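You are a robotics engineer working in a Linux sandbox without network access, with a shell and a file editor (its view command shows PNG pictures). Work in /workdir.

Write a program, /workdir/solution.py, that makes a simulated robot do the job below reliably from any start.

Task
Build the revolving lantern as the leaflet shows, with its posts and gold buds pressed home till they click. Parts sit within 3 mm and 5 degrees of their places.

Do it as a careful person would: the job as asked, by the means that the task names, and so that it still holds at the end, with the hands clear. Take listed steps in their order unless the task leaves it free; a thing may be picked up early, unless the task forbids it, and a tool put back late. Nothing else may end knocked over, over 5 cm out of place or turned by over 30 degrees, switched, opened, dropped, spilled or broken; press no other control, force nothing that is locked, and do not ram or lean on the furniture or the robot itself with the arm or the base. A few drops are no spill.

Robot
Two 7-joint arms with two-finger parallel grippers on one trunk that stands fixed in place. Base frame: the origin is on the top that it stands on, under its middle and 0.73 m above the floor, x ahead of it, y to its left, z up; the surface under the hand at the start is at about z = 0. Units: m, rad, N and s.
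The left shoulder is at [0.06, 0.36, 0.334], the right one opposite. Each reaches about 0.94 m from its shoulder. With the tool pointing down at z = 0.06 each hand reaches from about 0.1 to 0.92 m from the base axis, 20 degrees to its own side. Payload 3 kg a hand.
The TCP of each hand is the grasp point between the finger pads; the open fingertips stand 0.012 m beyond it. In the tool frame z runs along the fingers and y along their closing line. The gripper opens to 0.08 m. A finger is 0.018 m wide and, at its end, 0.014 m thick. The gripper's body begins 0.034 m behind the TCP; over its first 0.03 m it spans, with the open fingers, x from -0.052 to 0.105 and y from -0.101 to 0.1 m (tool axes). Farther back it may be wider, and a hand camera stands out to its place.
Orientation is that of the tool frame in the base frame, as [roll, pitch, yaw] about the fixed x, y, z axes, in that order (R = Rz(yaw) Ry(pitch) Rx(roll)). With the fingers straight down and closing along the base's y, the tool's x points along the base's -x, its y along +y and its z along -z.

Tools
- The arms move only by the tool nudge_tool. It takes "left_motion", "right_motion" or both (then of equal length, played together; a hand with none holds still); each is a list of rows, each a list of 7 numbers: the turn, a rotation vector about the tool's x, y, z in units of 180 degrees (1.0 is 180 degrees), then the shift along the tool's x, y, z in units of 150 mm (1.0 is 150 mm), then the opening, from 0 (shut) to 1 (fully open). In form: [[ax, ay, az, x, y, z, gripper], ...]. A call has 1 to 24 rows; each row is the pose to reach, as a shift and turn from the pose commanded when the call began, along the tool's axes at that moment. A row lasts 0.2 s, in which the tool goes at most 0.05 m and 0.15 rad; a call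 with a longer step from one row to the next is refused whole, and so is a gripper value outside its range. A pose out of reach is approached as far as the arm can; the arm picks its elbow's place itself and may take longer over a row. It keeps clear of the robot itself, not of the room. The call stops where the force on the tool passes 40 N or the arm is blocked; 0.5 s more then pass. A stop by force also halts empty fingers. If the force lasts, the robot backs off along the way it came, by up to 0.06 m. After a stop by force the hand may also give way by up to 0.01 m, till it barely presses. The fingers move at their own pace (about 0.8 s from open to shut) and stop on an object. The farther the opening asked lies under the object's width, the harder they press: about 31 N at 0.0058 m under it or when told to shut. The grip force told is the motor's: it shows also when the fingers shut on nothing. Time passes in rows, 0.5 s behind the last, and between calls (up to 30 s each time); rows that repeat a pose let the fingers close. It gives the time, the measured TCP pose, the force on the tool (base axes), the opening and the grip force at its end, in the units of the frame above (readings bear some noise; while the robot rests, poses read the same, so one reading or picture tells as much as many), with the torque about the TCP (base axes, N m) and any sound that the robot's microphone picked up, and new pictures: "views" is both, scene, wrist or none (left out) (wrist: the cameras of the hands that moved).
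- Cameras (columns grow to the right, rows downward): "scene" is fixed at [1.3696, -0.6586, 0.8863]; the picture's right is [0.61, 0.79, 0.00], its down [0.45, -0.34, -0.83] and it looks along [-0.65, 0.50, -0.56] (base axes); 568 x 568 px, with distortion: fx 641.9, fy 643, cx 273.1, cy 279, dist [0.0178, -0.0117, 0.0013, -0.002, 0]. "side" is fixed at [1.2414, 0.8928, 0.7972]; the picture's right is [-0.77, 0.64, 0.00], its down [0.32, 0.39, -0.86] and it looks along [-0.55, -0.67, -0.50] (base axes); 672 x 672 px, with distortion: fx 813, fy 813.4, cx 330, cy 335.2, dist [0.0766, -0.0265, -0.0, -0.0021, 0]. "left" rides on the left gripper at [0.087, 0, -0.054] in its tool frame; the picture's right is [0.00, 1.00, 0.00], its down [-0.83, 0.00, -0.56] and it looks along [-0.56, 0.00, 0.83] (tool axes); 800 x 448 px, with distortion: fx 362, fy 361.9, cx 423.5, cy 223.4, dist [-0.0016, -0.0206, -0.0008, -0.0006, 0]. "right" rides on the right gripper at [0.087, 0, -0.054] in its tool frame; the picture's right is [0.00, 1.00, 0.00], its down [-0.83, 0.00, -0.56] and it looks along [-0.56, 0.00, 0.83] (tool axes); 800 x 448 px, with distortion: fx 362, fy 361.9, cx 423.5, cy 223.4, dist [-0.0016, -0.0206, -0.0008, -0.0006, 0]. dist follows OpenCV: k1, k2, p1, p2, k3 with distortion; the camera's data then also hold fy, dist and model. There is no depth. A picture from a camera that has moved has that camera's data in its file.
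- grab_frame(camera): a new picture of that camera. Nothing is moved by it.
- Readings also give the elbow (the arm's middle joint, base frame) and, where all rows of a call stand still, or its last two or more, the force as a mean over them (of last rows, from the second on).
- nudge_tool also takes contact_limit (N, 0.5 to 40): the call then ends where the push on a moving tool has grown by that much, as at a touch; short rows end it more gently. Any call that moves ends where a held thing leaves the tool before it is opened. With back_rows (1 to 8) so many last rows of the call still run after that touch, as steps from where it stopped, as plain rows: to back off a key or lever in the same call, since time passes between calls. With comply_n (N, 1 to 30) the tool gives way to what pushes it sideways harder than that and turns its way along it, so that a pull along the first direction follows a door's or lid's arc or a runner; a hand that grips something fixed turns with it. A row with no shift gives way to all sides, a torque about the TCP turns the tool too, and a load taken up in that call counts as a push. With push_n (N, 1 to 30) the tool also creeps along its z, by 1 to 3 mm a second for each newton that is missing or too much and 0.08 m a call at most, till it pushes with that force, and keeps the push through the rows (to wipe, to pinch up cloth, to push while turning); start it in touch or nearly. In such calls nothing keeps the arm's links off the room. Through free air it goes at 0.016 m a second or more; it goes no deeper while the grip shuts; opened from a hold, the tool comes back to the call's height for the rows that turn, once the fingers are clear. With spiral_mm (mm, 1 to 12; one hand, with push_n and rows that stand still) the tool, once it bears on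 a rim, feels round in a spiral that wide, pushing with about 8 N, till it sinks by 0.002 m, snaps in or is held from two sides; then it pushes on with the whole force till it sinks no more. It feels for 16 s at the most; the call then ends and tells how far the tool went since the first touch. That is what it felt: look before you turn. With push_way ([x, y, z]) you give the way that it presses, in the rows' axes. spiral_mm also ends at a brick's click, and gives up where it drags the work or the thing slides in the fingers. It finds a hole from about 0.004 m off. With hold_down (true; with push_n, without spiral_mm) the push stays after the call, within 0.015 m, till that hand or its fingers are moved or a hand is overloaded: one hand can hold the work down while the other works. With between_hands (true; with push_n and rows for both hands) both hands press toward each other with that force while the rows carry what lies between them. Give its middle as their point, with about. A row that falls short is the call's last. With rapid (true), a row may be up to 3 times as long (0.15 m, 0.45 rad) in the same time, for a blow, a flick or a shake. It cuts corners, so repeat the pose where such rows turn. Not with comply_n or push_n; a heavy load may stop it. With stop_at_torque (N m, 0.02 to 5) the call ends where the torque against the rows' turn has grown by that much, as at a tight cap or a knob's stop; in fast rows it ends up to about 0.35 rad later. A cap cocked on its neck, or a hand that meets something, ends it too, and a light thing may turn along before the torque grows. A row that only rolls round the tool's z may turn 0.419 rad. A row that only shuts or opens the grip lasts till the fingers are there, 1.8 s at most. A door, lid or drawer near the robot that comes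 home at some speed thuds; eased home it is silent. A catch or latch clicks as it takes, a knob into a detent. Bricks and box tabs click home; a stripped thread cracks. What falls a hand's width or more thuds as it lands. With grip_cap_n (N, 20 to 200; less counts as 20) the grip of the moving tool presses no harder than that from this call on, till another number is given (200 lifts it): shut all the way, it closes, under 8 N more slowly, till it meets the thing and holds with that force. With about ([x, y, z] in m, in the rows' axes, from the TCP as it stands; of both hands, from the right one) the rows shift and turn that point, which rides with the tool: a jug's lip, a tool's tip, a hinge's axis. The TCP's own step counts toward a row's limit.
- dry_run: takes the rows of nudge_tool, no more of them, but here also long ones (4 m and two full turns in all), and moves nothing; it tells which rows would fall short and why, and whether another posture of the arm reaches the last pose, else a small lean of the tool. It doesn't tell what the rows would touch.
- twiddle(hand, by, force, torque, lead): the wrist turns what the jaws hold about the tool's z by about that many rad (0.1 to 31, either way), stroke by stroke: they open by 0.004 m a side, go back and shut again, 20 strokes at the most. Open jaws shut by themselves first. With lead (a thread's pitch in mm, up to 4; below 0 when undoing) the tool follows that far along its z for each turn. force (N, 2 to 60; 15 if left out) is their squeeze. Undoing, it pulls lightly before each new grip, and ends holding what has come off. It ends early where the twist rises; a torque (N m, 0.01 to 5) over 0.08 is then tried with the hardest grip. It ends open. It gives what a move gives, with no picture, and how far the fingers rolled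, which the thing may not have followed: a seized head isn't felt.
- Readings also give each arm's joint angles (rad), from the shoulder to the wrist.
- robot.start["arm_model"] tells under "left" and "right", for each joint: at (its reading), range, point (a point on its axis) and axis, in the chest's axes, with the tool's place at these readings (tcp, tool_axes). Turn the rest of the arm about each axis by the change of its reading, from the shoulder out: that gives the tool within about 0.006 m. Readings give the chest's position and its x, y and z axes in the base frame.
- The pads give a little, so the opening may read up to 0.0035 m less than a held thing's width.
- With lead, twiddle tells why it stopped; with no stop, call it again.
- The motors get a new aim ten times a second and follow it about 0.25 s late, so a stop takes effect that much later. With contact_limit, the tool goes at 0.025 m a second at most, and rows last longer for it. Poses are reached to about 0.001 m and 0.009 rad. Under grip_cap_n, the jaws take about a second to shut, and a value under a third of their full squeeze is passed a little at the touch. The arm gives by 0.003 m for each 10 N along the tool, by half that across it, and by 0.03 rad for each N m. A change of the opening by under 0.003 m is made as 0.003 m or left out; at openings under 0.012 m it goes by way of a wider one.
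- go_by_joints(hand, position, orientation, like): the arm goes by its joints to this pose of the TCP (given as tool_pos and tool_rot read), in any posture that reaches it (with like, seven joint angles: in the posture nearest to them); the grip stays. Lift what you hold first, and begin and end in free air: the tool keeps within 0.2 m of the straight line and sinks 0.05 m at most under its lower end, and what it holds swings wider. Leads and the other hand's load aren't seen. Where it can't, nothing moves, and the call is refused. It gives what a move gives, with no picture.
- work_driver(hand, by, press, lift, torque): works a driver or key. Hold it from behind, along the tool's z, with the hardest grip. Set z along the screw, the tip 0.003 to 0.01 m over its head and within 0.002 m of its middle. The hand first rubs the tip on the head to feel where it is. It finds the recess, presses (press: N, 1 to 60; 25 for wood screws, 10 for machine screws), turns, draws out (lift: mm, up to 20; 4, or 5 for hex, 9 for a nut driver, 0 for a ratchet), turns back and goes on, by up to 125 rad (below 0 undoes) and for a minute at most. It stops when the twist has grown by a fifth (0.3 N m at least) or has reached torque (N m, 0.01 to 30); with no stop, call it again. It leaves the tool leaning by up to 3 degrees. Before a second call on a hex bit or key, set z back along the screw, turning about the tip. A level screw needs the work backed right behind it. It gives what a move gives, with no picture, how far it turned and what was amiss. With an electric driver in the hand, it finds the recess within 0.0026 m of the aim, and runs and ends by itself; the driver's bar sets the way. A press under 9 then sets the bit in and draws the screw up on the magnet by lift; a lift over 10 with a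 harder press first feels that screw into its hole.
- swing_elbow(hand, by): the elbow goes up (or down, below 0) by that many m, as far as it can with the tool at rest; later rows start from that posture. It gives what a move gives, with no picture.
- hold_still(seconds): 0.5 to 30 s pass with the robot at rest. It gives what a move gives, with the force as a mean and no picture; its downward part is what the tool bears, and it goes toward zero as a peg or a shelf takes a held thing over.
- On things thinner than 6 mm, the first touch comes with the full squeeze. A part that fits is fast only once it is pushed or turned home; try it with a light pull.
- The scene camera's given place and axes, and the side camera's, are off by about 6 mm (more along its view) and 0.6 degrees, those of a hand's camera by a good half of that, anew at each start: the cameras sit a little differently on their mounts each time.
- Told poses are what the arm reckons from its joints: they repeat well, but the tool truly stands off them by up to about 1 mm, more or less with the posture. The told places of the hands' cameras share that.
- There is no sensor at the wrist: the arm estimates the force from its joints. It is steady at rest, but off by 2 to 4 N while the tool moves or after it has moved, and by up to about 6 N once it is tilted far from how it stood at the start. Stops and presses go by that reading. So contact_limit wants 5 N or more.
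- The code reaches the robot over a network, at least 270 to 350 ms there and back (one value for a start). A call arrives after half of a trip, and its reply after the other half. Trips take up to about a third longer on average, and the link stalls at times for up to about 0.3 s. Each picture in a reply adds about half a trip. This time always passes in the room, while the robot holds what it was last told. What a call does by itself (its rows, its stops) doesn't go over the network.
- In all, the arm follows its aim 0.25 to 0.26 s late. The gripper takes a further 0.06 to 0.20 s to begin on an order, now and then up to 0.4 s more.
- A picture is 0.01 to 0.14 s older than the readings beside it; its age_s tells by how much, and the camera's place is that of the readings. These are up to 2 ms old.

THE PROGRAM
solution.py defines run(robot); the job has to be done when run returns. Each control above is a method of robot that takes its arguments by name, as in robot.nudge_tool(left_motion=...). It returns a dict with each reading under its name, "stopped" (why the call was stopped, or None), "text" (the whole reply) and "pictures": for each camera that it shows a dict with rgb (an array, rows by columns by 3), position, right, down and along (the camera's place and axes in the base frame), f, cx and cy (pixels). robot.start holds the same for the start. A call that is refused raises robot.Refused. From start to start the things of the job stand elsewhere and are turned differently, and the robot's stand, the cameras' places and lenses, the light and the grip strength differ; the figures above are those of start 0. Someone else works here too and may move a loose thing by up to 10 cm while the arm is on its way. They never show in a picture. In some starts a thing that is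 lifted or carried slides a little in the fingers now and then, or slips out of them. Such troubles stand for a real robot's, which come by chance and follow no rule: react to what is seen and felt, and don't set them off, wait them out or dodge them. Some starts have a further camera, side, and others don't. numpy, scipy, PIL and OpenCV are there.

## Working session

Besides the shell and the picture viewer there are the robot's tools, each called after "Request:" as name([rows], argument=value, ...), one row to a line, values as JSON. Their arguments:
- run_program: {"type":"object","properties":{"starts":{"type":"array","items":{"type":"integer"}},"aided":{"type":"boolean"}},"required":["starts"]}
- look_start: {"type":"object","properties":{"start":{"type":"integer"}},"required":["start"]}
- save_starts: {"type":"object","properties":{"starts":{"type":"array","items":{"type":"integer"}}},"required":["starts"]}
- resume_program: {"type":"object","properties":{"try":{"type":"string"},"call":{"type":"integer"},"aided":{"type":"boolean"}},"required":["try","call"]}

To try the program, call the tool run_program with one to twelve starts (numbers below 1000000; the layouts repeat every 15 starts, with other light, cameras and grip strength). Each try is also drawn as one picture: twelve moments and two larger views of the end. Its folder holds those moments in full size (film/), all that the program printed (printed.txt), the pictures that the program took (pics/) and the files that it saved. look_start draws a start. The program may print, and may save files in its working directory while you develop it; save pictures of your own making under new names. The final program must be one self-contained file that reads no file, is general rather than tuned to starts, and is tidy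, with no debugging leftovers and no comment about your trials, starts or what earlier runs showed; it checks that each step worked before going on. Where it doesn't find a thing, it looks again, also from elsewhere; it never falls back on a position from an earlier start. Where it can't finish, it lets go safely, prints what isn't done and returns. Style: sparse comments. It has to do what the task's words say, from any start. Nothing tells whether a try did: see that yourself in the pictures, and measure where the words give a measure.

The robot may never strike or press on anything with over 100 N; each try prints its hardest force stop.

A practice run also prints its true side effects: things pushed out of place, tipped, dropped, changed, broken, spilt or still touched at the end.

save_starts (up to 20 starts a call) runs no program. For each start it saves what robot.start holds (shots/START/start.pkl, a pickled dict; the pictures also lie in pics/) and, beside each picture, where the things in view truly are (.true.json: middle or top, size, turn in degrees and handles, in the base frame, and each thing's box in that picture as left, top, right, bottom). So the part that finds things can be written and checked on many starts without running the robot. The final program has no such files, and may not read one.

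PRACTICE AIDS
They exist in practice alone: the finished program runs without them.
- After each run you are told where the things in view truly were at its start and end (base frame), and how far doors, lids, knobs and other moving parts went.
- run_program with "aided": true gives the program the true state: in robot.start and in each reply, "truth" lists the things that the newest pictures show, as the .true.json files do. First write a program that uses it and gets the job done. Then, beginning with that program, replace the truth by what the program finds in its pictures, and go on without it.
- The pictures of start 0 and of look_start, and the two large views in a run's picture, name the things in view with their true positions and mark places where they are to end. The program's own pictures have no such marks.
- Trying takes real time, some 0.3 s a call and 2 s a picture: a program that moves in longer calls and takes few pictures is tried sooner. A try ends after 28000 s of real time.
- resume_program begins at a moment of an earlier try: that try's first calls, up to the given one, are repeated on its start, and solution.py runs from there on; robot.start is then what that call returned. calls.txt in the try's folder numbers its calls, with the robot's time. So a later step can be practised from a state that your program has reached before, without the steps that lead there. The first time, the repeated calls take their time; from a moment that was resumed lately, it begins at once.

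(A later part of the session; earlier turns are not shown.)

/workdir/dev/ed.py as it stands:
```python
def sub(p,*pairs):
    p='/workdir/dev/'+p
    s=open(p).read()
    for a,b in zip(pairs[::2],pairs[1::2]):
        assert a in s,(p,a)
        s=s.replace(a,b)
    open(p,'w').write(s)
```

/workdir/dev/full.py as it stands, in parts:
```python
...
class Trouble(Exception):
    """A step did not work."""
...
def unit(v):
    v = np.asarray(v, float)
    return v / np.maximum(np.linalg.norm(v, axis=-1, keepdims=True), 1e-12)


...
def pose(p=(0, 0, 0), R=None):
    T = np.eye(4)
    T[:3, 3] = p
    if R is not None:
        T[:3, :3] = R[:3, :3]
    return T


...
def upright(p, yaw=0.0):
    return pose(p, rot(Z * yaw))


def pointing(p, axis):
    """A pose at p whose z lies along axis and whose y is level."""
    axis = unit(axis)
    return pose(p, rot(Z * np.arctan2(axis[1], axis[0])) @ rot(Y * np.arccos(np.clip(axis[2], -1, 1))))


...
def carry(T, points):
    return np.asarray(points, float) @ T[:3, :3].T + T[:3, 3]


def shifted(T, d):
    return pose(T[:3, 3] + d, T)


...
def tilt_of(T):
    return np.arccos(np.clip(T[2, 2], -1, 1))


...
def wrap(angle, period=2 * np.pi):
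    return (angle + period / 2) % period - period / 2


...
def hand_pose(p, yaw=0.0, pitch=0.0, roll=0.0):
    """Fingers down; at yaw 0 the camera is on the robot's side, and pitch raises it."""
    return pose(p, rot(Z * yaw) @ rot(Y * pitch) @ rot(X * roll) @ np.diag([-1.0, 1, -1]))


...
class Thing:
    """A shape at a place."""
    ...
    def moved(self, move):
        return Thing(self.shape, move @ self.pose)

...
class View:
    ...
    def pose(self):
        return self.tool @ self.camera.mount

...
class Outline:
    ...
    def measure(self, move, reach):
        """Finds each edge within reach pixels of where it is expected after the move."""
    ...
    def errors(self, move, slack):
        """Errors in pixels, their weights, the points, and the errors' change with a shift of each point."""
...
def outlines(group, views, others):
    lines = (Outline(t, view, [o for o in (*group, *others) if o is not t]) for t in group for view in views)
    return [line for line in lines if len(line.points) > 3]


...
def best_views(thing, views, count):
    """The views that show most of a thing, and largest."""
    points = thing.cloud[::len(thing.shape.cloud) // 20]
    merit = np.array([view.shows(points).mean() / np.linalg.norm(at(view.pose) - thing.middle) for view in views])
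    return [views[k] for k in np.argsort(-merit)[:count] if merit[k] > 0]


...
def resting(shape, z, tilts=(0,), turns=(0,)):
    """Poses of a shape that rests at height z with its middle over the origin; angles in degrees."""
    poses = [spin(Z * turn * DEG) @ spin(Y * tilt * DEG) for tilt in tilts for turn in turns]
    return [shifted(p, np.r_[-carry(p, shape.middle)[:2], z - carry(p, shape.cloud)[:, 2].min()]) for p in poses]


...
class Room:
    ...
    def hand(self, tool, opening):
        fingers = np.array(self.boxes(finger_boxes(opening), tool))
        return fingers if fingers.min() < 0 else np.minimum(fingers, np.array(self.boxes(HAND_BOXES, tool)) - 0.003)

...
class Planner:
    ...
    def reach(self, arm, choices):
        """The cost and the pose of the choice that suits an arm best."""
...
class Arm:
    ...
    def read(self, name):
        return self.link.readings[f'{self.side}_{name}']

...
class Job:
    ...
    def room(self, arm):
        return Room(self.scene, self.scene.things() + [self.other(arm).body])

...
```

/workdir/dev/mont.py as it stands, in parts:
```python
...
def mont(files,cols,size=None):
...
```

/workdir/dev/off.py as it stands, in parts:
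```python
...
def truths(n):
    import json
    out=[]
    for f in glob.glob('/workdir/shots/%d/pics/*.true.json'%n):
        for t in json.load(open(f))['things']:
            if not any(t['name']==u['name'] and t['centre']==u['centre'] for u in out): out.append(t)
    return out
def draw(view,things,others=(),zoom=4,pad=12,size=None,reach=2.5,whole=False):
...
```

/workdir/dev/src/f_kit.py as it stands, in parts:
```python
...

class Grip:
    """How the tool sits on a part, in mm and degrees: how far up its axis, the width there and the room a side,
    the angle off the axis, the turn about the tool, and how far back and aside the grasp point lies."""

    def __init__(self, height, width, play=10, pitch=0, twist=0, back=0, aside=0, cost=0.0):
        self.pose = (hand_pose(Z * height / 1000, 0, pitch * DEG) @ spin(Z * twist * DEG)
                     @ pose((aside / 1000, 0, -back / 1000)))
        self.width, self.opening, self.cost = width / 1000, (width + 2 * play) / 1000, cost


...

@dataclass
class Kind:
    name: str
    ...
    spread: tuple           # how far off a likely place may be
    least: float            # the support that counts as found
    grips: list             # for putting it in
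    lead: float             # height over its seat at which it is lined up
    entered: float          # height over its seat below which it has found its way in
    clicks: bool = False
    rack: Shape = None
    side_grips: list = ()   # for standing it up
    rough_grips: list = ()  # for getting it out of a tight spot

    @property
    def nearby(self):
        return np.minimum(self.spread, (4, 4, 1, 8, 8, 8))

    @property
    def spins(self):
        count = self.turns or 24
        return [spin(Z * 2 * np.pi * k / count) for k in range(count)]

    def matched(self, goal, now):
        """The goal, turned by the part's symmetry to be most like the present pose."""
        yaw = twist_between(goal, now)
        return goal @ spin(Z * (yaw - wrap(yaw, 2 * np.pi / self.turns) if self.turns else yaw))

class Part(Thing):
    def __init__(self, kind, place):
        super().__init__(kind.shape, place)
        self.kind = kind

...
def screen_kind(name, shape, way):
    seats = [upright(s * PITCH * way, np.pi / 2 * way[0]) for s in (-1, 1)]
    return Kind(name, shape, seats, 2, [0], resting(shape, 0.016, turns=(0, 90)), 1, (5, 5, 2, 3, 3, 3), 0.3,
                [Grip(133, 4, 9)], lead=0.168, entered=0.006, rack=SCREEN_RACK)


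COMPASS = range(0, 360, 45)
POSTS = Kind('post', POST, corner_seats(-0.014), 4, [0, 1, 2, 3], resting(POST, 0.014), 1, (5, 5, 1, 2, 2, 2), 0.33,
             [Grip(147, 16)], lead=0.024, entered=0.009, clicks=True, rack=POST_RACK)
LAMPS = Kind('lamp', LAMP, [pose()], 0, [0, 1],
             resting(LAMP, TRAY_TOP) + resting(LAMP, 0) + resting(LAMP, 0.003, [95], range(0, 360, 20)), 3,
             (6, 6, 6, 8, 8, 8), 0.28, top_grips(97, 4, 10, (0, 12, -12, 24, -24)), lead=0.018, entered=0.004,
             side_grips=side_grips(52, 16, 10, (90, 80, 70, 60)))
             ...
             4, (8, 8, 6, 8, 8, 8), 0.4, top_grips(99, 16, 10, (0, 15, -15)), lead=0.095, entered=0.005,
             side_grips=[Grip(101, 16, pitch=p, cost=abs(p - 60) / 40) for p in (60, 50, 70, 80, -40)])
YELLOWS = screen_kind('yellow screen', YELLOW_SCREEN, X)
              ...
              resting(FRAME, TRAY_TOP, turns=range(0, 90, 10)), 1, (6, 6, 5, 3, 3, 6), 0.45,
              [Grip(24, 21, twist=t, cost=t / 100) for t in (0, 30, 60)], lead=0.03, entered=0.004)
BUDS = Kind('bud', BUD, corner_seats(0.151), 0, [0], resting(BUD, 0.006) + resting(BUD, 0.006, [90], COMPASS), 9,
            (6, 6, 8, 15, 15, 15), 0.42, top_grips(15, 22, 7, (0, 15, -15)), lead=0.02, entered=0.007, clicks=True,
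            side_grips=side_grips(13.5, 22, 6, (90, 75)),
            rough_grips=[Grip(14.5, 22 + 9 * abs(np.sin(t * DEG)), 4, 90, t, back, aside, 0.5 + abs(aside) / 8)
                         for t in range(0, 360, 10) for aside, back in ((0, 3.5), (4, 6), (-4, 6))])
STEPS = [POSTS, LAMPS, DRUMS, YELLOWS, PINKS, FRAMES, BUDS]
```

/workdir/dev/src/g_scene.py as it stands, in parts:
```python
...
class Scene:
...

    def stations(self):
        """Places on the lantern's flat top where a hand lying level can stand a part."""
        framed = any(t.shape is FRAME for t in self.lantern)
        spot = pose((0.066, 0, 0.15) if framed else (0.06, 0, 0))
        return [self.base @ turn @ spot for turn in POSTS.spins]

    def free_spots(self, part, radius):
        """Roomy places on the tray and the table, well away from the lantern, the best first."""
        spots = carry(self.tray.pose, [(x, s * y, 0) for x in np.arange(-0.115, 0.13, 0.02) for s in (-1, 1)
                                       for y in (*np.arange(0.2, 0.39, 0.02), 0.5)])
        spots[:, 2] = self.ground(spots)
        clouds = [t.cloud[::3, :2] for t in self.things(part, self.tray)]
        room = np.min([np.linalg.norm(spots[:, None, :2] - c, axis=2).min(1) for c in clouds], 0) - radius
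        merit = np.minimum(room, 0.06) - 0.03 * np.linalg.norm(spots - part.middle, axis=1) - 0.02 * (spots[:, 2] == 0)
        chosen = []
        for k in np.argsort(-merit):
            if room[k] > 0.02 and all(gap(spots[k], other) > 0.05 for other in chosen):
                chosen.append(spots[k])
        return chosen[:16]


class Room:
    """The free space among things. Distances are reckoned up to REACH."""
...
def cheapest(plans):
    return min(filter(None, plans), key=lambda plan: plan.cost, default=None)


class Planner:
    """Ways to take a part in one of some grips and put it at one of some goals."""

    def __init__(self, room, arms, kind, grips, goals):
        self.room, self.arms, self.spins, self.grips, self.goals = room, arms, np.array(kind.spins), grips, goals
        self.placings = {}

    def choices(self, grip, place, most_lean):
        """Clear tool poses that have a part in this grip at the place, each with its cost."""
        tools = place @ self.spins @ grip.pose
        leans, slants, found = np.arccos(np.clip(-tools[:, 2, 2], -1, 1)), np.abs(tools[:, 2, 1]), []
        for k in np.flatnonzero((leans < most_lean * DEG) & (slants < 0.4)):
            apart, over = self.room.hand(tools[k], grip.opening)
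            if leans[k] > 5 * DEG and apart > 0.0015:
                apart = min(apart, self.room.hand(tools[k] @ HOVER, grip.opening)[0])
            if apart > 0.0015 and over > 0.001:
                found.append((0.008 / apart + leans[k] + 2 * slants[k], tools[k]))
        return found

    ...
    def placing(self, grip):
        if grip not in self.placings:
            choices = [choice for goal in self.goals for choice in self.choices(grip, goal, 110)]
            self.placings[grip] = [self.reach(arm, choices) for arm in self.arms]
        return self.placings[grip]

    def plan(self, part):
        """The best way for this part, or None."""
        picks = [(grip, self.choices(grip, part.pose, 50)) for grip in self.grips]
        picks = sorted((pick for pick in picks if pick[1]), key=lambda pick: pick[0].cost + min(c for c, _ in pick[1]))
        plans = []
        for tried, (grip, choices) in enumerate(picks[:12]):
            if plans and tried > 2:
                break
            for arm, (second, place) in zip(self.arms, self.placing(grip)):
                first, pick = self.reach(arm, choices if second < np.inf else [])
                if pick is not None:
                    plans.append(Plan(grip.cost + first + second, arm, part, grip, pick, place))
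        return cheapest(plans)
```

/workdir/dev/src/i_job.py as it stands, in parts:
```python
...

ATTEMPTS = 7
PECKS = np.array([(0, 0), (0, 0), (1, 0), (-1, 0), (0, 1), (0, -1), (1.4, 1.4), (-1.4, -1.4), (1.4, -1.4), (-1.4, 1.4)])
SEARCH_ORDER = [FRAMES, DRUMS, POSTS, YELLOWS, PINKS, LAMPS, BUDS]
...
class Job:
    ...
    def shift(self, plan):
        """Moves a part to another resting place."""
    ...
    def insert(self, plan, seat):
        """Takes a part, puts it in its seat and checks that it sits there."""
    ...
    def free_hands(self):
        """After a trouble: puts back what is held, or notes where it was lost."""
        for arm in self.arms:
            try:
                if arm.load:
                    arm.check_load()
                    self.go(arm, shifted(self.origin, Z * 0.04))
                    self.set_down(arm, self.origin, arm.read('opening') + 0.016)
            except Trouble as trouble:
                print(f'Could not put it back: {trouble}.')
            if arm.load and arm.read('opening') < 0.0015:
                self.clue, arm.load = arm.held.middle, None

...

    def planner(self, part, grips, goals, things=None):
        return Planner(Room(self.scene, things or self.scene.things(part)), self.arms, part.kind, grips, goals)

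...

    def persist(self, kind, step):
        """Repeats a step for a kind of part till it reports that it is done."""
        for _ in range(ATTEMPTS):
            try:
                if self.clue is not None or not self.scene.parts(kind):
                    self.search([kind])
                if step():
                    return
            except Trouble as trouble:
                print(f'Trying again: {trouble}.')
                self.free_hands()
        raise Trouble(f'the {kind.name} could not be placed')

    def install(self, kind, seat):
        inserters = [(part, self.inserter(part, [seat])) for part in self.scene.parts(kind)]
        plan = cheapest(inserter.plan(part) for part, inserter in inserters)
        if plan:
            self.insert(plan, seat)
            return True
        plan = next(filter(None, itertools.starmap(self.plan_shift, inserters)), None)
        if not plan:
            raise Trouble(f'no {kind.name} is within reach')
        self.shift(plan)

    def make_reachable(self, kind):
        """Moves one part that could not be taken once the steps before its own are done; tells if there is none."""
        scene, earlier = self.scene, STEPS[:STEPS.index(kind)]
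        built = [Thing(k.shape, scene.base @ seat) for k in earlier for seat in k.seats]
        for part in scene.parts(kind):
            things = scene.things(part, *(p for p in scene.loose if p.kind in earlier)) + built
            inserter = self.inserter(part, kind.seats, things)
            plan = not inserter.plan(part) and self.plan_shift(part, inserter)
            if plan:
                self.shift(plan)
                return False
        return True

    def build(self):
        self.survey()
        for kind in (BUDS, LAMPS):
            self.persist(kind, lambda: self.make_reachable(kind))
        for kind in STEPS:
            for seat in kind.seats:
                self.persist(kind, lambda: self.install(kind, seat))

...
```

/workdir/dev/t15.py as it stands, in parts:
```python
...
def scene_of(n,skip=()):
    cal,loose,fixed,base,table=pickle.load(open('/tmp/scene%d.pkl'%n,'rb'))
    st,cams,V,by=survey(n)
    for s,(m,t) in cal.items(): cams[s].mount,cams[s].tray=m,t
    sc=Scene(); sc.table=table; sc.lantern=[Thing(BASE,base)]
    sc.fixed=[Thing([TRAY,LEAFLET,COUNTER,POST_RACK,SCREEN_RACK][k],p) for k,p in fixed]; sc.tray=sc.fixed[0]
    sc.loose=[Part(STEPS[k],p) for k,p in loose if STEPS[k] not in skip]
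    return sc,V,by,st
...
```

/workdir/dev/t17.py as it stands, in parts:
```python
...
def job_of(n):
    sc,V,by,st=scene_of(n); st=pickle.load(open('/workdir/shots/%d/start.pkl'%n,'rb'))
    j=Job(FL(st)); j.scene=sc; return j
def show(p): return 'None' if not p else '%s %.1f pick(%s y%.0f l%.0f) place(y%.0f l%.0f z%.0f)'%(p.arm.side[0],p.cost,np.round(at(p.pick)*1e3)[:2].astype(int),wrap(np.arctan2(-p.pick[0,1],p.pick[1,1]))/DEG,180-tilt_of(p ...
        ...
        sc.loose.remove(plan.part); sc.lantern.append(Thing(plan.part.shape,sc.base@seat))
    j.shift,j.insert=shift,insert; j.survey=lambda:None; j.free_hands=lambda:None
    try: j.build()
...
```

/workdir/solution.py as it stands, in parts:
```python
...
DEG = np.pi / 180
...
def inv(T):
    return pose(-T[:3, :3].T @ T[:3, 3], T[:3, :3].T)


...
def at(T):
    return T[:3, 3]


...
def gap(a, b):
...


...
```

```bash
cd /workdir/dev && python - <<'E'
from ed import sub
p='src/f_kit.py'; s=open(p).read()
a=s.index('class Grip:'); b=s.index('@dataclass\nclass Kind')
s=s[:a]+'''@dataclass(eq=False)
class Grip:
    pose: np.ndarray    # of the tool, in the part's frame
    width: float
    play: float         # between each open finger and the part
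    cost: float
    lean: float = 110   # how many degrees the tool may lean

    @property
    def opening(self):
        return self.width + 2 * self.play


def top_grips(height, width, play=10, pitches=(0,), yaws=(0,)):
    """Grips from above at a height on the part's axis; mm and degrees."""
    return [Grip(hand_pose(Z * height / 1000, yaw * DEG, pitch * DEG), width / 1000, play / 1000,
                 abs(pitch) / 10 + yaw / 100) for pitch in pitches for yaw in yaws]


def side_grips(height, width, play, pitches):
    """Grips across the axis, with the camera toward either end, deep and shallow."""
    return [Grip(hand_pose(Z * height / 1000, 0, s * pitch * DEG) @ pose(-Z * back / 1000), width / 1000, play / 1000,
                 (90 - pitch) / 20 + 0.5 * (s < 0) + 0.2 * (back - 3))
            for pitch in pitches for s in (1, -1) for back in (3.5, 6)]


def rough_grips(part):
    """Upright grips from all sides that reach under a small part's outermost points, for tight spots."""
    grips = []
    for yaw in range(0, 360, 10) if part.shape.radius < 0.03 else ():
        tool = hand_pose(part.middle, yaw * DEG)
        cloud = carry(inv(tool), part.cloud)
        ends = np.array([cloud[s * cloud[:, 1] > (s * cloud[:, 1]).max() - 0.0005].mean(0) for s in (-1, 1)])
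        (x, y, _), (skew, width, _) = ends.mean(0), ends[1] - ends[0]
        for aside, over in itertools.product((0, 0.004, -0.004), (0.002, 0.005)):
            tips = cloud[:, 2].max() - over
            if abs(skew) / 2 + abs(aside) < 0.0085 and tips > ends[:, 2].max() + 0.0015:
                grips.append(Grip(inv(part.pose) @ tool @ pose((x + aside, y, tips - 0.012)), width, 0.004,
                                  0.5 + 100 * (abs(aside) + abs(skew) + over), lean=3))
    return grips


'''+s[b:]
open(p,'w').write(s)
sub('src/f_kit.py',"    rough_grips: list = ()  # for getting it out of a tight spot\n","",
"[Grip(133, 4, 9)]","top_grips(133, 4, 9)","[Grip(147, 16)]","top_grips(147, 16)",
"[Grip(101, 16, pitch=p, cost=abs(p - 60) / 40) for p in (60, 50, 70, 80, -40)]","side_grips(101, 16, 10, (80, 70, 60, 50))",
"[Grip(24, 21, twist=t, cost=t / 100) for t in (0, 30, 60)]","top_grips(24, 21, yaws=(0, 30, 60))")
s=open(p).read()
a=s.index(",\n            rough_grips="); b=s.index("\nSTEPS =")
s=s[:a]+")"+s[b:]
open(p,'w').write(s)
sub('src/g_scene.py','''    def __init__(self, room, arms, kind, grips, goals):
        self.room, self.arms, self.spins, self.grips, self.goals = room, arms, np.array(kind.spins), grips, goals
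        self.placings = {}

    def choices(self, grip, place, most_lean):''','''    def __init__(self, room, arms, kind, grips, goals):
        self.room, self.arms, self.spins, self.grips, self.goals = room, arms, np.array(kind.spins), grips, goals
        self.placings = {}

    def choices(self, grip, place, most_lean=180, margin=0.0015):''',
"(leans < most_lean * DEG)","(leans < min(most_lean, grip.lean) * DEG)",
"leans[k] > 5 * DEG and apart > 0.0015","leans[k] > 5 * DEG and apart > margin",
"if apart > 0.0015 and over > 0.001","if apart > margin and over > 0.001",
"self.choices(grip, goal, 110)","self.choices(grip, goal)",
'''    def plan(self, part):
        """The best way for this part, or None."""
        picks = [(grip, self.choices(grip, part.pose, 50)) for grip in self.grips]''','''    def plan(self, part, margin=0.0015):
        """The best way for this part that leaves a margin round the hand, or None."""
        picks = [(grip, self.choices(grip, part.pose, 50, margin)) for grip in self.grips]''',
'''    def stations(self):
        """Places on the lantern's flat top where a hand lying level can stand a part."""
        framed = any(t.shape is FRAME for t in self.lantern)
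''','''    def stations(self, things):
        """Places on the lantern's flat top where a hand lying level can stand a part."""
        framed = any(t.shape is FRAME and t not in self.loose for t in things)
''',"0.02 * (spots[:, 2] == 0)","0.03 * (spots[:, 2] == 0)")
p='src/i_job.py'; s=open(p).read()
a=s.index('    def planner(self'); b=s.index('    def persist(')
s=s[:a]+'''    def planner(self, part, grips, goals, things):
        return Planner(Room(self.scene, things), self.arms, part.kind, grips, goals)

    def onward(self, part, seats, things):
        """Gives a function that plans a part's next move among things: into a seat if it stands, else upright."""
        kind, scene = part.kind, self.scene
        spots = scene.stations(things) + [upright(spot) for spot in scene.free_spots(part, kind.footing)[:3]]
        inserter = self.planner(part, kind.grips, [scene.base @ seat for seat in seats], things)
        stander = self.planner(part, kind.side_grips, spots, things)
        return lambda there, margin=0.0015: (inserter if there.stands else stander).plan(there, margin)

    def plan_shift(self, part, later):
        """A way to stand a part up, or to bring it to a spot from which there is a way on, now or later."""
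        kind, things = part.kind, self.scene.things(part)
        if part.stands:
            grips, stances, radius, ways = kind.grips, [pose()], kind.footing, [later]
        else:
            now = self.onward(part, [], things)
            plan = now(part)
            if plan:
                return plan
            stances = resting(kind.shape, 0, [tilt_of(part.pose) / DEG], COMPASS)
            grips, radius, ways = [*kind.side_grips, *rough_grips(part)], kind.shape.radius, [later, now]
        mover = self.planner(part, grips, [], things)
        for spot in self.scene.free_spots(part, radius) if mover.picks(part) else ():
            places = [shifted(stance, spot) for stance in stances]
            mover.aim_at([place for place in places if any(way(Part(kind, place), 0.004) for way in ways)])
            plan = mover.plan(part)
            if plan:
                return plan

'''+s[b:]
a=s.index('    def install(self'); b=s.index('    def build(')
s=s[:a]+'''    def install(self, kind, seat):
        """Puts a part into the seat, or moves one toward that; tells whether the seat is filled."""
        scene, parts = self.scene, self.scene.parts(kind)
        grips = [*kind.grips, *kind.side_grips] if DIRECT else kind.grips
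        plan = cheapest(self.planner(p, grips, [scene.base @ seat], scene.things(p)).plan(p) for p in parts)
        if plan:
            self.insert(plan, seat)
            return True
        ways = [(part, self.onward(part, [seat], scene.things(part))) for part in parts]
        plan = cheapest(way(part) for part, way in ways if not part.stands)
        plan = plan or next(filter(None, itertools.starmap(self.plan_shift, ways)), None)
        if not plan:
            raise Trouble(f'no {kind.name} is within reach')
        self.shift(plan)

    def make_reachable(self, kind):
        """Moves one part that would be hard to take once the steps before its own are done; tells if there is none."""
        scene, earlier = self.scene, STEPS[:STEPS.index(kind)]
        built = [Thing(k.shape, scene.base @ seat) for k in earlier for seat in k.seats]
        for part in scene.parts(kind):
            later = self.onward(part, kind.seats, scene.things(part, *(p for p in scene.loose if p.kind in earlier)) + built)
            plan = not later(part, 0.004) and self.plan_shift(part, later)
            if plan:
                self.shift(plan)
                return False
        return True

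'''+s[b:]
s=s.replace("for kind in (BUDS, LAMPS):","for kind in (LAMPS, BUDS):").replace("ATTEMPTS = 7\n","ATTEMPTS = 8\nDIRECT = True\n")
open(p,'w').write(s)
sub('src/g_scene.py','''        self.room, self.arms, self.spins, self.grips, self.goals = room, arms, np.array(kind.spins), grips, goals
        self.placings = {}
''','''        self.room, self.arms, self.spins, self.grips = room, arms, np.array(kind.spins), grips
        self.aim_at(goals)

    def aim_at(self, goals):
        self.goals, self.placings = goals, {}
''','''    def plan(self, part, margin=0.0015):
        """The best way for this part that leaves a margin round the hand, or None."""
        picks = [(grip, self.choices(grip, part.pose, 50, margin)) for grip in self.grips]
        picks = sorted((pick for pick in picks if pick[1]), key=lambda pick: pick[0].cost + min(c for c, _ in pick[1]))
        plans = []
        for tried, (grip, choices) in enumerate(picks[:12]):
''','''    def picks(self, part, margin=0.0015):
        """The grips that leave a margin round the hand, each with its choices, the best first."""
        picks = [(grip, self.choices(grip, part.pose, 50, margin)) for grip in self.grips]
        return sorted((pick for pick in picks if pick[1]), key=lambda pick: pick[0].cost + min(c for c, _ in pick[1]))

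    def plan(self, part, margin=0.0015):
        """The best way for this part, or None."""
        plans = []
        for tried, (grip, choices) in enumerate(self.picks(part, margin)[:12] if self.goals else ()):
''')
sub('src/f_kit.py','''    @property
    def nearby''','''    @property
    def footing(self):
        return np.linalg.norm(self.shape.cloud[:, :2], axis=1).max()

    @property
    def nearby''')
sub('t17.py',"j.free_hands=lambda:None","j.free_hands=lambda:sys.exit('no')","    except Trouble as t","    except (Trouble,SystemExit) as t")
E
(python t17.py 0 1 2 3 4 5 6 7 > /tmp/o1.txt 2>&1 &  sleep 2; python t17.py 8 9 10 11 12 13 14 > /tmp/o2.txt 2>&1; wait); cat /tmp/o1.txt /tmp/o2.txt | grep -v -E "ins (post|yellow|pink|drum|top|lamp)" | uniq
```

```text
== layout 0
  shift bud l 3.3 pick([473  82] y-90 l0) place(y-44 l0 z26) [410. 205.  23.]
  shift bud l 2.8 pick([424 111] y-164 l0) place(y-180 l0 z27) [346. 155.  23.]
  shift bud l 5.4 pick([652 221] y0 l0) place(y15 l0 z26) [611. 165.  23.]
  ins bud l 5.7 pick([420 214] y-135 l0) place(y105 l90 z204)
  ins bud l 5.7 pick([359 155] y-180 l0) place(y60 l90 z204)
  shift bud l 7.3 pick([508 153] y165 l0) place(y90 l90 z203) [476.  21. 190.]
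  ins bud r 5.2 pick([476  21] y90 l0) place(y90 l0 z206)
  ins bud l 6.6 pick([602 174] y-45 l0) place(y-105 l90 z204)
  t 27.2
== layout 1
  shift bud l 3.9 pick([597 108] y-180 l0) place(y14 l0 z26) [601. 410.  23.]
  ins bud l 6.0 pick([573 302] y117 l0) place(y105 l90 z204)
  ins bud l 6.1 pick([530 453] y50 l0) place(y75 l90 z204)
  ins bud l 8.0 pick([601 397] y90 l0) place(y-90 l90 z204)
Trying again: no bud is within reach.
FAIL no
  t 11.0
== layout 2
  shift bud l 4.1 pick([353 -34] y-160 l0) place(y-27 l0 z26) [611. 225.  23.]
  shift bud l 4.1 pick([ 631 -112] y-102 l0) place(y0 l0 z27) [585. 315.  23.]
  ins bud l 6.0 pick([599 315] y-180 l0) place(y105 l90 z204)
  ins bud l 6.4 pick([601 216] y45 l0) place(y60 l90 z204)
  shift bud l 7.3 pick([459  79] y-85 l15) place(y90 l75 z205) [475.  21. 190.]
  ins bud r 5.1 pick([475  21] y90 l0) place(y90 l0 z206)
Trying again: no bud is within reach.
FAIL no
  t 58.8
== layout 3
  shift lamp r 3.5 pick([ 402 -467] y-93 l5) place(y45 l5 z19) [ 461. -484.   20.]
  shift bud l 3.6 pick([596 105] y-10 l0) place(y1 l0 z26) [600. 451.  23.]
  shift bud l 4.0 pick([550 223] y-154 l0) place(y-135 l0 z27) [531. 266.  23.]
  shift lamp r 7.5 pick([ 498 -446] y-135 l15) place(y15 l80 z53) [ 560. -444.    0.]
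  ins bud l 5.6 pick([521 257] y45 l0) place(y105 l90 z204)
  ins bud l 5.5 pick([593 266] y41 l0) place(y75 l90 z204)
  ins bud l 6.8 pick([604 339] y-19 l0) place(y-90 l90 z204)
  ins bud l 6.6 pick([600 437] y90 l0) place(y-105 l90 z204)
  t 23.2
== layout 4
  shift bud l 6.1 pick([651 -87] y0 l0) place(y2 l0 z26) [612. 324.  25.]
Trying again: no lamp is within reach.
FAIL no
  t 6.5
== layout 5
  shift bud l 3.3 pick([357  97] y-3 l0) place(y-90 l0 z27) [581. 341.  23.]
  ins bud l 5.7 pick([581 354] y-90 l0) place(y105 l90 z204)
  ins bud l 7.0 pick([589 466] y22 l0) place(y75 l90 z204)
  ins bud l 9.0 pick([670 320] y122 l8) place(y-90 l75 z205)
Trying again: no bud is within reach.
FAIL no
  t 32.9
== layout 6
  shift bud l 5.2 pick([346 199] y-170 l0) place(y7 l0 z26) [586. 406.  23.]
  ins bud l 5.6 pick([514 304] y-111 l0) place(y105 l90 z204)
  ins bud l 5.7 pick([599 406] y-180 l6) place(y75 l90 z204)
  ins bud l 7.4 pick([592 292] y130 l0) place(y-90 l90 z204)
Trying again: no bud is within reach.
FAIL no
  t 37.0
== layout 7
  shift bud l 3.8 pick([599  50] y-10 l0) place(y1 l0 z26) [600. 270.  23.]
  ins bud l 5.8 pick([465 179] y154 l0) place(y105 l90 z204)
  ins bud l 5.7 pick([601 148] y-1 l0) place(y60 l90 z204)
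  shift bud l 7.1 pick([689 215] y28 l0) place(y90 l90 z203) [475.  21. 190.]
  ins bud r 5.2 pick([475  21] y90 l0) place(y90 l0 z206)
  ins bud l 7.1 pick([600 257] y90 l0) place(y-105 l90 z204)
  t 20.2
== layout 8
  shift bud l 3.7 pick([497 118] y-30 l0) place(y-45 l0 z27) [590. 345.  23.]
  shift bud l 2.5 pick([444 128] y176 l0) place(y-45 l0 z27) [451. 144.  23.]
  shift bud l 4.2 pick([345 138] y-180 l0) place(y-154 l0 z26) [360. 159.  23.]
  shift bud l 4.2 pick([659  10] y-180 l0) place(y-11 l0 z26) [540. 140.  28.]
  ins bud l 5.6 pick([441 153] y-45 l0) place(y105 l90 z204)
  ins bud l 6.5 pick([540 155] y-90 l23) place(y60 l90 z204)
  ins bud r 8.6 pick([360 175] y-90 l15) place(y-90 l75 z206)
  ins bud l 6.9 pick([599 335] y135 l0) place(y-120 l90 z204)
  t 25.8
== layout 9
  shift bud l 4.3 pick([590 106] y10 l0) place(y4 l0 z26) [591. 396.  23.]
  ins bud l 5.7 pick([581 386] y45 l0) place(y105 l90 z205)
  ins bud l 5.9 pick([629 468] y91 l0) place(y75 l90 z205)
  ins bud l 7.3 pick([622 316] y-18 l0) place(y-90 l90 z205)
Trying again: no bud is within reach.
FAIL no
  t 41.9
== layout 10
  shift bud l 4.2 pick([506 191] y160 l0) place(y2 l0 z26) [585. 255.  23.]
  shift bud l 3.8 pick([674 134] y-160 l0) place(y-3 l0 z26) [600. 370.  27.]
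  ins bud l 5.6 pick([504 261] y-91 l0) place(y105 l90 z204)
  ins bud l 5.4 pick([465 312] y119 l0) place(y75 l90 z204)
  ins bud l 6.8 pick([599 255] y-180 l0) place(y-90 l90 z204)
  ins bud l 7.7 pick([600 355] y90 l18) place(y-105 l90 z204)
  t 20.0
== layout 11
  shift bud l 4.6 pick([657 383] y0 l0) place(y-162 l0 z26) [586. 415.  23.]
  shift bud l 4.0 pick([602  13] y30 l0) place(y-20 l0 z26) [561. 240.  23.]
  ins bud l 5.7 pick([561 254] y-90 l0) place(y105 l90 z204)
  ins bud l 5.6 pick([599 415] y-180 l0) place(y75 l90 z204)
  ins bud l 8.5 pick([621 304] y-92 l15) place(y-90 l75 z205)
  ins bud l 7.1 pick([475 265] y-91 l0) place(y75 l90 z204)
  t 20.1
== layout 12
  shift bud l 5.8 pick([611   0] y-110 l0) place(y-147 l0 z29) [510. 306.  23.]
  shift bud l 5.7 pick([682 157] y170 l0) place(y-46 l0 z26) [350. 285.  23.]
  ins bud l 6.1 pick([520 297] y135 l0) place(y105 l90 z204)
  ins bud l 6.3 pick([360 295] y-135 l0) place(y75 l90 z204)
  ins bud l 7.7 pick([605 281] y-49 l15) place(y-90 l75 z206)
  ins bud l 7.0 pick([611 415] y-117 l0) place(y-105 l90 z204)
  t 22.5
== layout 13
  shift bud l 5.0 pick([296 306] y0 l0) place(y17 l0 z26) [371. 405.  23.]
  shift bud l 6.2 pick([613 -47] y-92 l0) place(y-45 l0 z29) [349. 325.  23.]
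  ins bud l 5.7 pick([447 354] y54 l0) place(y105 l90 z204)
  ins bud l 6.1 pick([361 396] y45 l0) place(y75 l90 z204)
  ins bud l 8.3 pick([360 315] y135 l15) place(y-90 l75 z206)
  ins bud l 10.7 pick([621 209] y113 l10) place(y90 l75 z206)
  t 16.8
== layout 14
  shift bud l 5.1 pick([650 180] y177 l0) place(y0 l0 z27) [616. 195.  23.]
  ins bud l 5.8 pick([602 195] y0 l0) place(y105 l90 z204)
  ins bud l 6.1 pick([590 279] y113 l0) place(y60 l90 z204)
  shift bud l 8.4 pick([625 107] y-140 l15) place(y90 l75 z204) [475.  21. 189.]
  ins bud r 5.0 pick([475  21] y90 l0) place(y90 l0 z205)
Trying again: no bud is within reach.
FAIL no
  t 35.9
```

```bash
cd /workdir/dev && cat > t19.py <<'E'
from t18 import *
def picks(j,p,grips,things=None):
    P=j.planner(p,grips,[],things or j.scene.things(p)); res=[]
    for k,g in enumerate(P.grips):
        for c,t in P.choices(g,p.pose,50): res.append((round(c+g.cost,1),k,np.round(P.room.hand(t,g.opening)*1e3,1),round(wrap(np.arctan2(-t[0,1],t[1,1]))/DEG),round(180-tilt_of(t)/DEG),[round(P.reach(a,[(0,t)])[0],1) for a in j.arms]))
    print('  ',len(grips),'grips',len(res),'picks')
    for r in sorted(res,key=lambda r:r[0])[:3]: print('    ',*r)
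if __name__=='__main__':
  for n,xy in ((1,(334,272)),(2,None),(5,(659,196)),(6,(520,237)),(9,(651,-68)),(14,(659,30))):
    j,sc=built(n,BUDS)
    for p in sc.parts(BUDS):
        if xy and gap(p.middle*1e3,xy)>15: continue
        print(n,p.middle*1e3,p.pose[:3,2])
        if xy:
            picks(j,p,[*BUDS.side_grips,*BUDS.grips]); picks(j,p,rough_grips(p))
            print('   later',show(j.onward(p,BUDS.seats,sc.things(p))(p,0.004)))
  j=job_of(4); p=j.scene.parts(LAMPS)[0]; print(p.middle,p.pose[:3,2]); picks(j,p,LAMPS.side_grips)
E
python t19.py
```

```text
1 [333.63 271.73  23.11] [-0.45 -0.89  0.  ]
   11 grips 0 picks
   216 grips 0 picks
   later None
2 [459.03  79.29  23.11] [-0.09  1.    0.  ]
2 [549.43  87.45  23.11] [-0.27 -0.96  0.  ]
2 [348.93 -34.34  23.11] [-0.04  1.    0.  ]
2 [ 630.88 -113.5    23.11] [-0.21 -0.98  0.  ]
5 [653.79 196.42  11.11] [-0.16 -0.99  0.  ]
   11 grips 0 picks
   208 grips 32 picks
     2.2 100 [7.6 2. ] 170 0 [inf, inf]
     2.2 206 [7.6 2. ] -10 0 [inf, inf]
     2.3 4 [9.5 2. ] 0 0 [inf, inf]
   later None
6 [518.29 238.21  23.11] [0.78 0.62 0.  ]
   11 grips 0 picks
   200 grips 2 picks
     3.2 154 [5.1 2. ] -90 0 [inf, inf]
     3.5 155 [5.1 5. ] -90 0 [inf, inf]
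   later None
9 [651.15 -68.24  11.11] [-0.97  0.24  0.  ]
   11 grips 0 picks
   208 grips 56 picks
     2.0 0 [13.3  2. ] 0 0 [inf, np.float64(1.3)]
     2.0 104 [13.3  2. ] -180 0 [inf, np.float64(1.5)]
     2.3 1 [13.3  5. ] 0 0 [inf, np.float64(1.3)]
   later None
14 [659.03  29.55  15.  ] [0. 0. 1.]
   11 grips 11 picks
     0.6 8 [14.1  3. ] -180 0 [inf, inf]
     1.3 8 [6.4 3. ] 165 0 [inf, inf]
     1.3 8 [6.2 3. ] -165 0 [inf, inf]
   216 grips 1444 picks
     1.3 0 [14.1  2. ] -180 0 [inf, inf]
     1.3 54 [14.  2.] -180 0 [inf, inf]
     1.3 108 [14.1  2. ] -180 0 [inf, inf]
   later l 6.7 pick([659  30] y0 l15) place(y-90 l15 z205)
[ 0.5  -0.58  0.01] [-0.19 -0.95 -0.25]
   16 grips 0 picks
```

```bash
cd /workdir/dev && cat > t20.py <<'E'
from t19 import *
ims=[]
for n in (3,4):
    print([t for t in truths(n) if 'lamp' in t['name']])
    sc,V,by,st=scene_of(n); p=sc.parts(LAMPS)[0]
    for tilt in (90,95,100):
        t=Thing(LAMP,pointing(at(p.pose),unit(p.pose[:3,2]*(1,1,0))*np.sin(tilt*DEG)+Z*np.cos(tilt*DEG))); t.pose=shifted(t.pose,-Z*t.bottom)
        vs=best_views(t,V,10)
        for sp in ((6,6,.1,.1,.1,8),(6,6,6,8,8,8)):
            m,s=fit([t],vs,sc.things(p),sp); u=t.moved(m); print(tilt,sp,u.middle*1e3,round(tilt_of(u.pose)/DEG,1),round(u.bottom*1e3,1),round(s,2),len(vs))
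    ims+=[draw(v,[p],sc.things(p),size=400) for v in vs[:4]]
cv2.imwrite('a.png',mont(ims,4,(400,300)))
for n,xy in ((5,(659,196)),(6,(520,237)),(9,(651,-68))):
    j=job_of(n); sc=j.scene
    for p in sc.parts(BUDS):
        if gap(p.middle*1e3,xy)<15: print(n); picks(j,p,[*BUDS.side_grips,*BUDS.grips]); picks(j,p,rough_grips(p))
E
python t20.py
```

```text
[{'name': 'pivot lamp', 'centre': [0.402, -0.47, 0.018], 'size': [0.036, 0.036, 0.112], 'yaw': -2.0, 'tilt': 90, 'foot_top_z': [-0.007, 0.043], 'box': [180, 130, 207, 158]}]
90 (6, 6, 0.1, 0.1, 0.1, 8) [ 402.61 -470.46   18.11] 90.0 0.0 0.48 6
90 (6, 6, 6, 8, 8, 8) [ 401.81 -471.02   14.39] 94.8 -0.9 0.52 6
95 (6, 6, 0.1, 0.1, 0.1, 8) [ 402.01 -470.51   15.23] 95.0 -0.0 0.53 6
95 (6, 6, 6, 8, 8, 8) [ 401.63 -471.67   13.56] 94.9 -1.7 0.53 6
100 (6, 6, 0.1, 0.1, 0.1, 8) [ 401.19 -470.31   12.22] 100.0 -0.0 0.55 6
100 (6, 6, 6, 8, 8, 8) [ 401.47 -472.32   12.86] 94.7 -2.5 0.54 6
[{'name': 'pivot lamp', 'centre': [0.505, -0.575, 0.012], 'size': [0.036, 0.036, 0.112], 'yaw': 179.0, 'tilt': 101, 'foot_top_z': [-0.023, 0.047], 'box': [147, 458, 201, 504]}]
90 (6, 6, 0.1, 0.1, 0.1, 8) [ 502.77 -579.84   18.11] 90.0 0.0 0.56 6
90 (6, 6, 6, 8, 8, 8) [ 504.99 -576.66    8.35] 104.5 -7.7 0.78 6
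95 (6, 6, 0.1, 0.1, 0.1, 8) [ 503.76 -577.79   15.24] 95.0 0.0 0.63 6
95 (6, 6, 6, 8, 8, 8) [ 504.99 -576.74    8.07] 104.7 -8.2 0.78 6
100 (6, 6, 0.1, 0.1, 0.1, 8) [ 504.48 -576.61   12.24] 100.0 0.0 0.74 6
100 (6, 6, 6, 8, 8, 8) [ 505.02 -576.65    7.93] 105.0 -8.5 0.79 6
5
   11 grips 0 picks
   208 grips 0 picks
6
   11 grips 0 picks
   200 grips 0 picks
9
   11 grips 0 picks
   208 grips 48 picks
     2.0 104 [13.3  2. ] -180 0 [inf, inf]
     2.3 105 [13.3  5. ] -180 0 [inf, inf]
     2.3 106 [17.3  2. ] -180 0 [inf, inf]
```

View /workdir/dev/a.png

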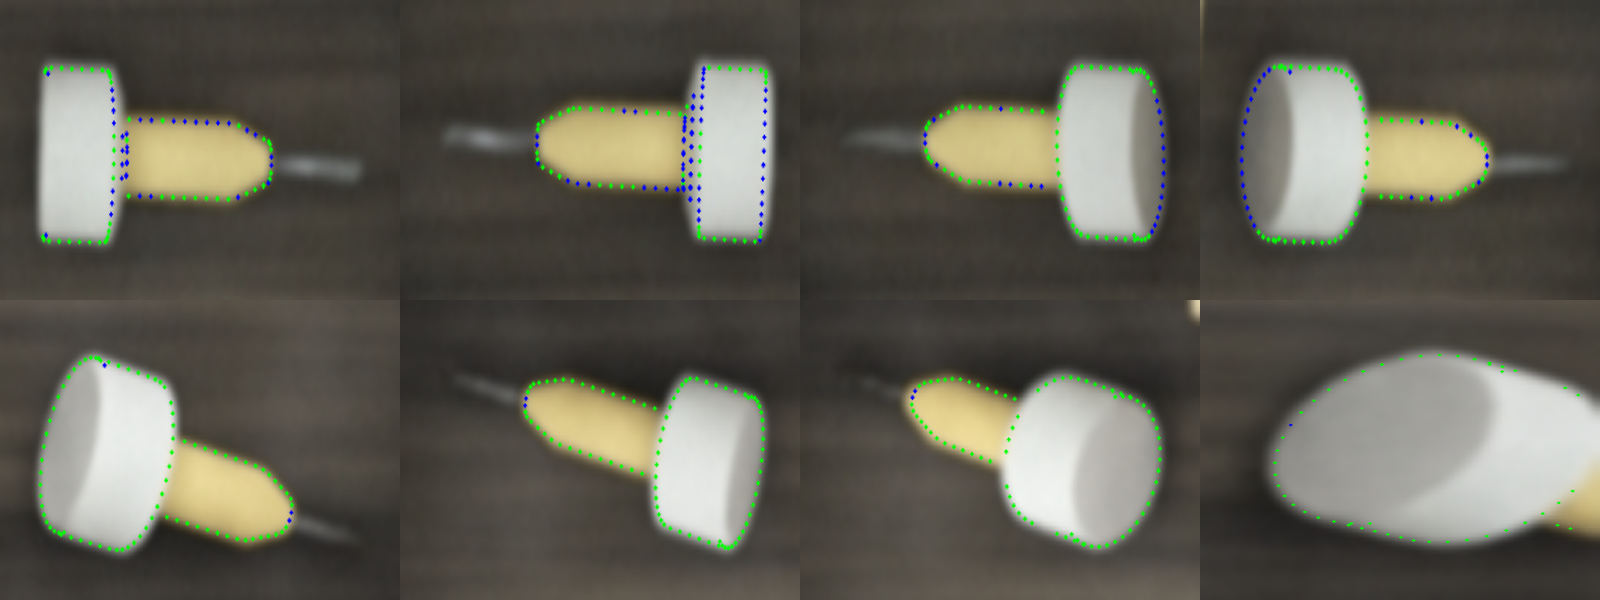

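```bash
cd /workdir/dev && cat > t21.py <<'E'
from t19 import *
ims=[]
for n,c,tilt in ((3,(0.402,-0.470,0.018),90),(4,(0.505,-0.575,0.012),100.5)):
    sc,V,by,st=scene_of(n); p=sc.parts(LAMPS)[0]
    ax=unit(p.pose[:3,2]*(1,1,0))*np.sin(tilt*DEG)+Z*np.cos(tilt*DEG)
    t=Thing(LAMP,pointing(np.array(c)-0.056*ax,ax)); vs=best_views(t,V,10)
    for v in vs:
        print(n,np.round((at(v.pose)-t.middle)*1e3),end=' ')
        for l in outlines([t],[v],sc.things(p)):
            l.measure(np.eye(4),3); e,w,P,pull=l.errors(np.eye(4),5); loc=carry(inv(t.pose),P)*1e3; mm=-e/np.linalg.norm(pull,axis=1)*1e3
            for a,b in ((-1,1),(1,20.9),(23,26),(26,28),(28,65),(67,77),(77,79)):
                k=(loc[:,2]>a)&(loc[:,2]<b)&(w>0.1*l.length)
                side=l.across@t.pose[:3,1]
                print('|%d'%a,*[('%.1f'%np.average(mm[k&m],weights=w[k&m]) if (k&m).any() else '-') for m in (side>0.6,abs(side)<=.6,side<-.6)],end='')
        print()
    ims+=[draw(v,[t],sc.things(p),size=600) for v in vs[:3]]
cv2.imwrite('a.png',mont(ims,3,(600,400)))
E
python t21.py
```

```text
3 [123.  51. 371.] |-1 - 0.3 -|1 0.2 - 0.3|23 - - -|26 - -0.1 -|28 0.8 - -0.4|67 0.6 - -1.2|77 0.0 -0.4 -
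3 [ 60.   9. 410.] |-1 - 0.1 -|1 -0.7 - 1.3|23 -0.9 - 1.1|26 - 0.5 -2.8|28 -0.2 - 0.7|67 -0.3 - -0.2|77 - 0.1 -1.2
3 [ 60. 209. 409.] |-1 0.1 0.2 0.9|1 -0.1 - 0.8|23 - - -|26 - - -|28 0.5 - 0.1|67 0.2 - -1.0|77 -0.4 -0.8 -1.8
3 [123. 271. 371.] |-1 1.0 - 0.5|1 0.6 - -0.1|23 - - -|26 - - -|28 1.2 - -0.8|67 1.0 - -1.5|77 -0.0 -1.0 -2.0
3 [ 61. 410. 409.] |-1 - - -|1 - - -|23 - - -|26 - - -|28 0.7 - -0.4|67 0.0 - -1.4|77 -0.7 -0.8 -1.9
3 [ 60. 671. 304.] 
4 [ 20. 155. 367.] |-1 -0.0 -0.7 -0.7|1 0.6 - -0.1|23 - - -|26 - - -|28 0.1 - 0.2|67 -0.4 - 0.2|77 -0.6 -0.2 -0.2
4 [-45. 115. 407.] |-1 0.2 -0.8 -0.8|1 0.7 - 0.1|23 - - -|26 - - -|28 0.2 - 0.3|67 -0.2 - -0.1|77 -0.6 0.4 -0.1
4 [-45. 315. 408.] |-1 -0.0 -0.8 -0.3|1 0.4 - 0.1|23 - - -|26 - - -|28 0.0 - 0.4|67 -0.5 - 0.4|77 - -0.7 -0.1
4 [ 20. 375. 368.] |-1 0.3 -0.5 -0.3|1 0.5 - 0.0|23 - - -|26 - - -|28 - - 0.5|67 - - -|77 - - -
4 [-17. 672. 312.] |-1 -0.6 0.2 -|1 -0.6 - -|23 - - -|26 - - -|28 - - -|67 - - -|77 - - -
4 [-44. 515. 407.] |-1 0.4 -0.4 -0.3|1 0.7 - -0.6|23 - - -|26 - - -|28 - - -|67 - - -|77 - - -
```

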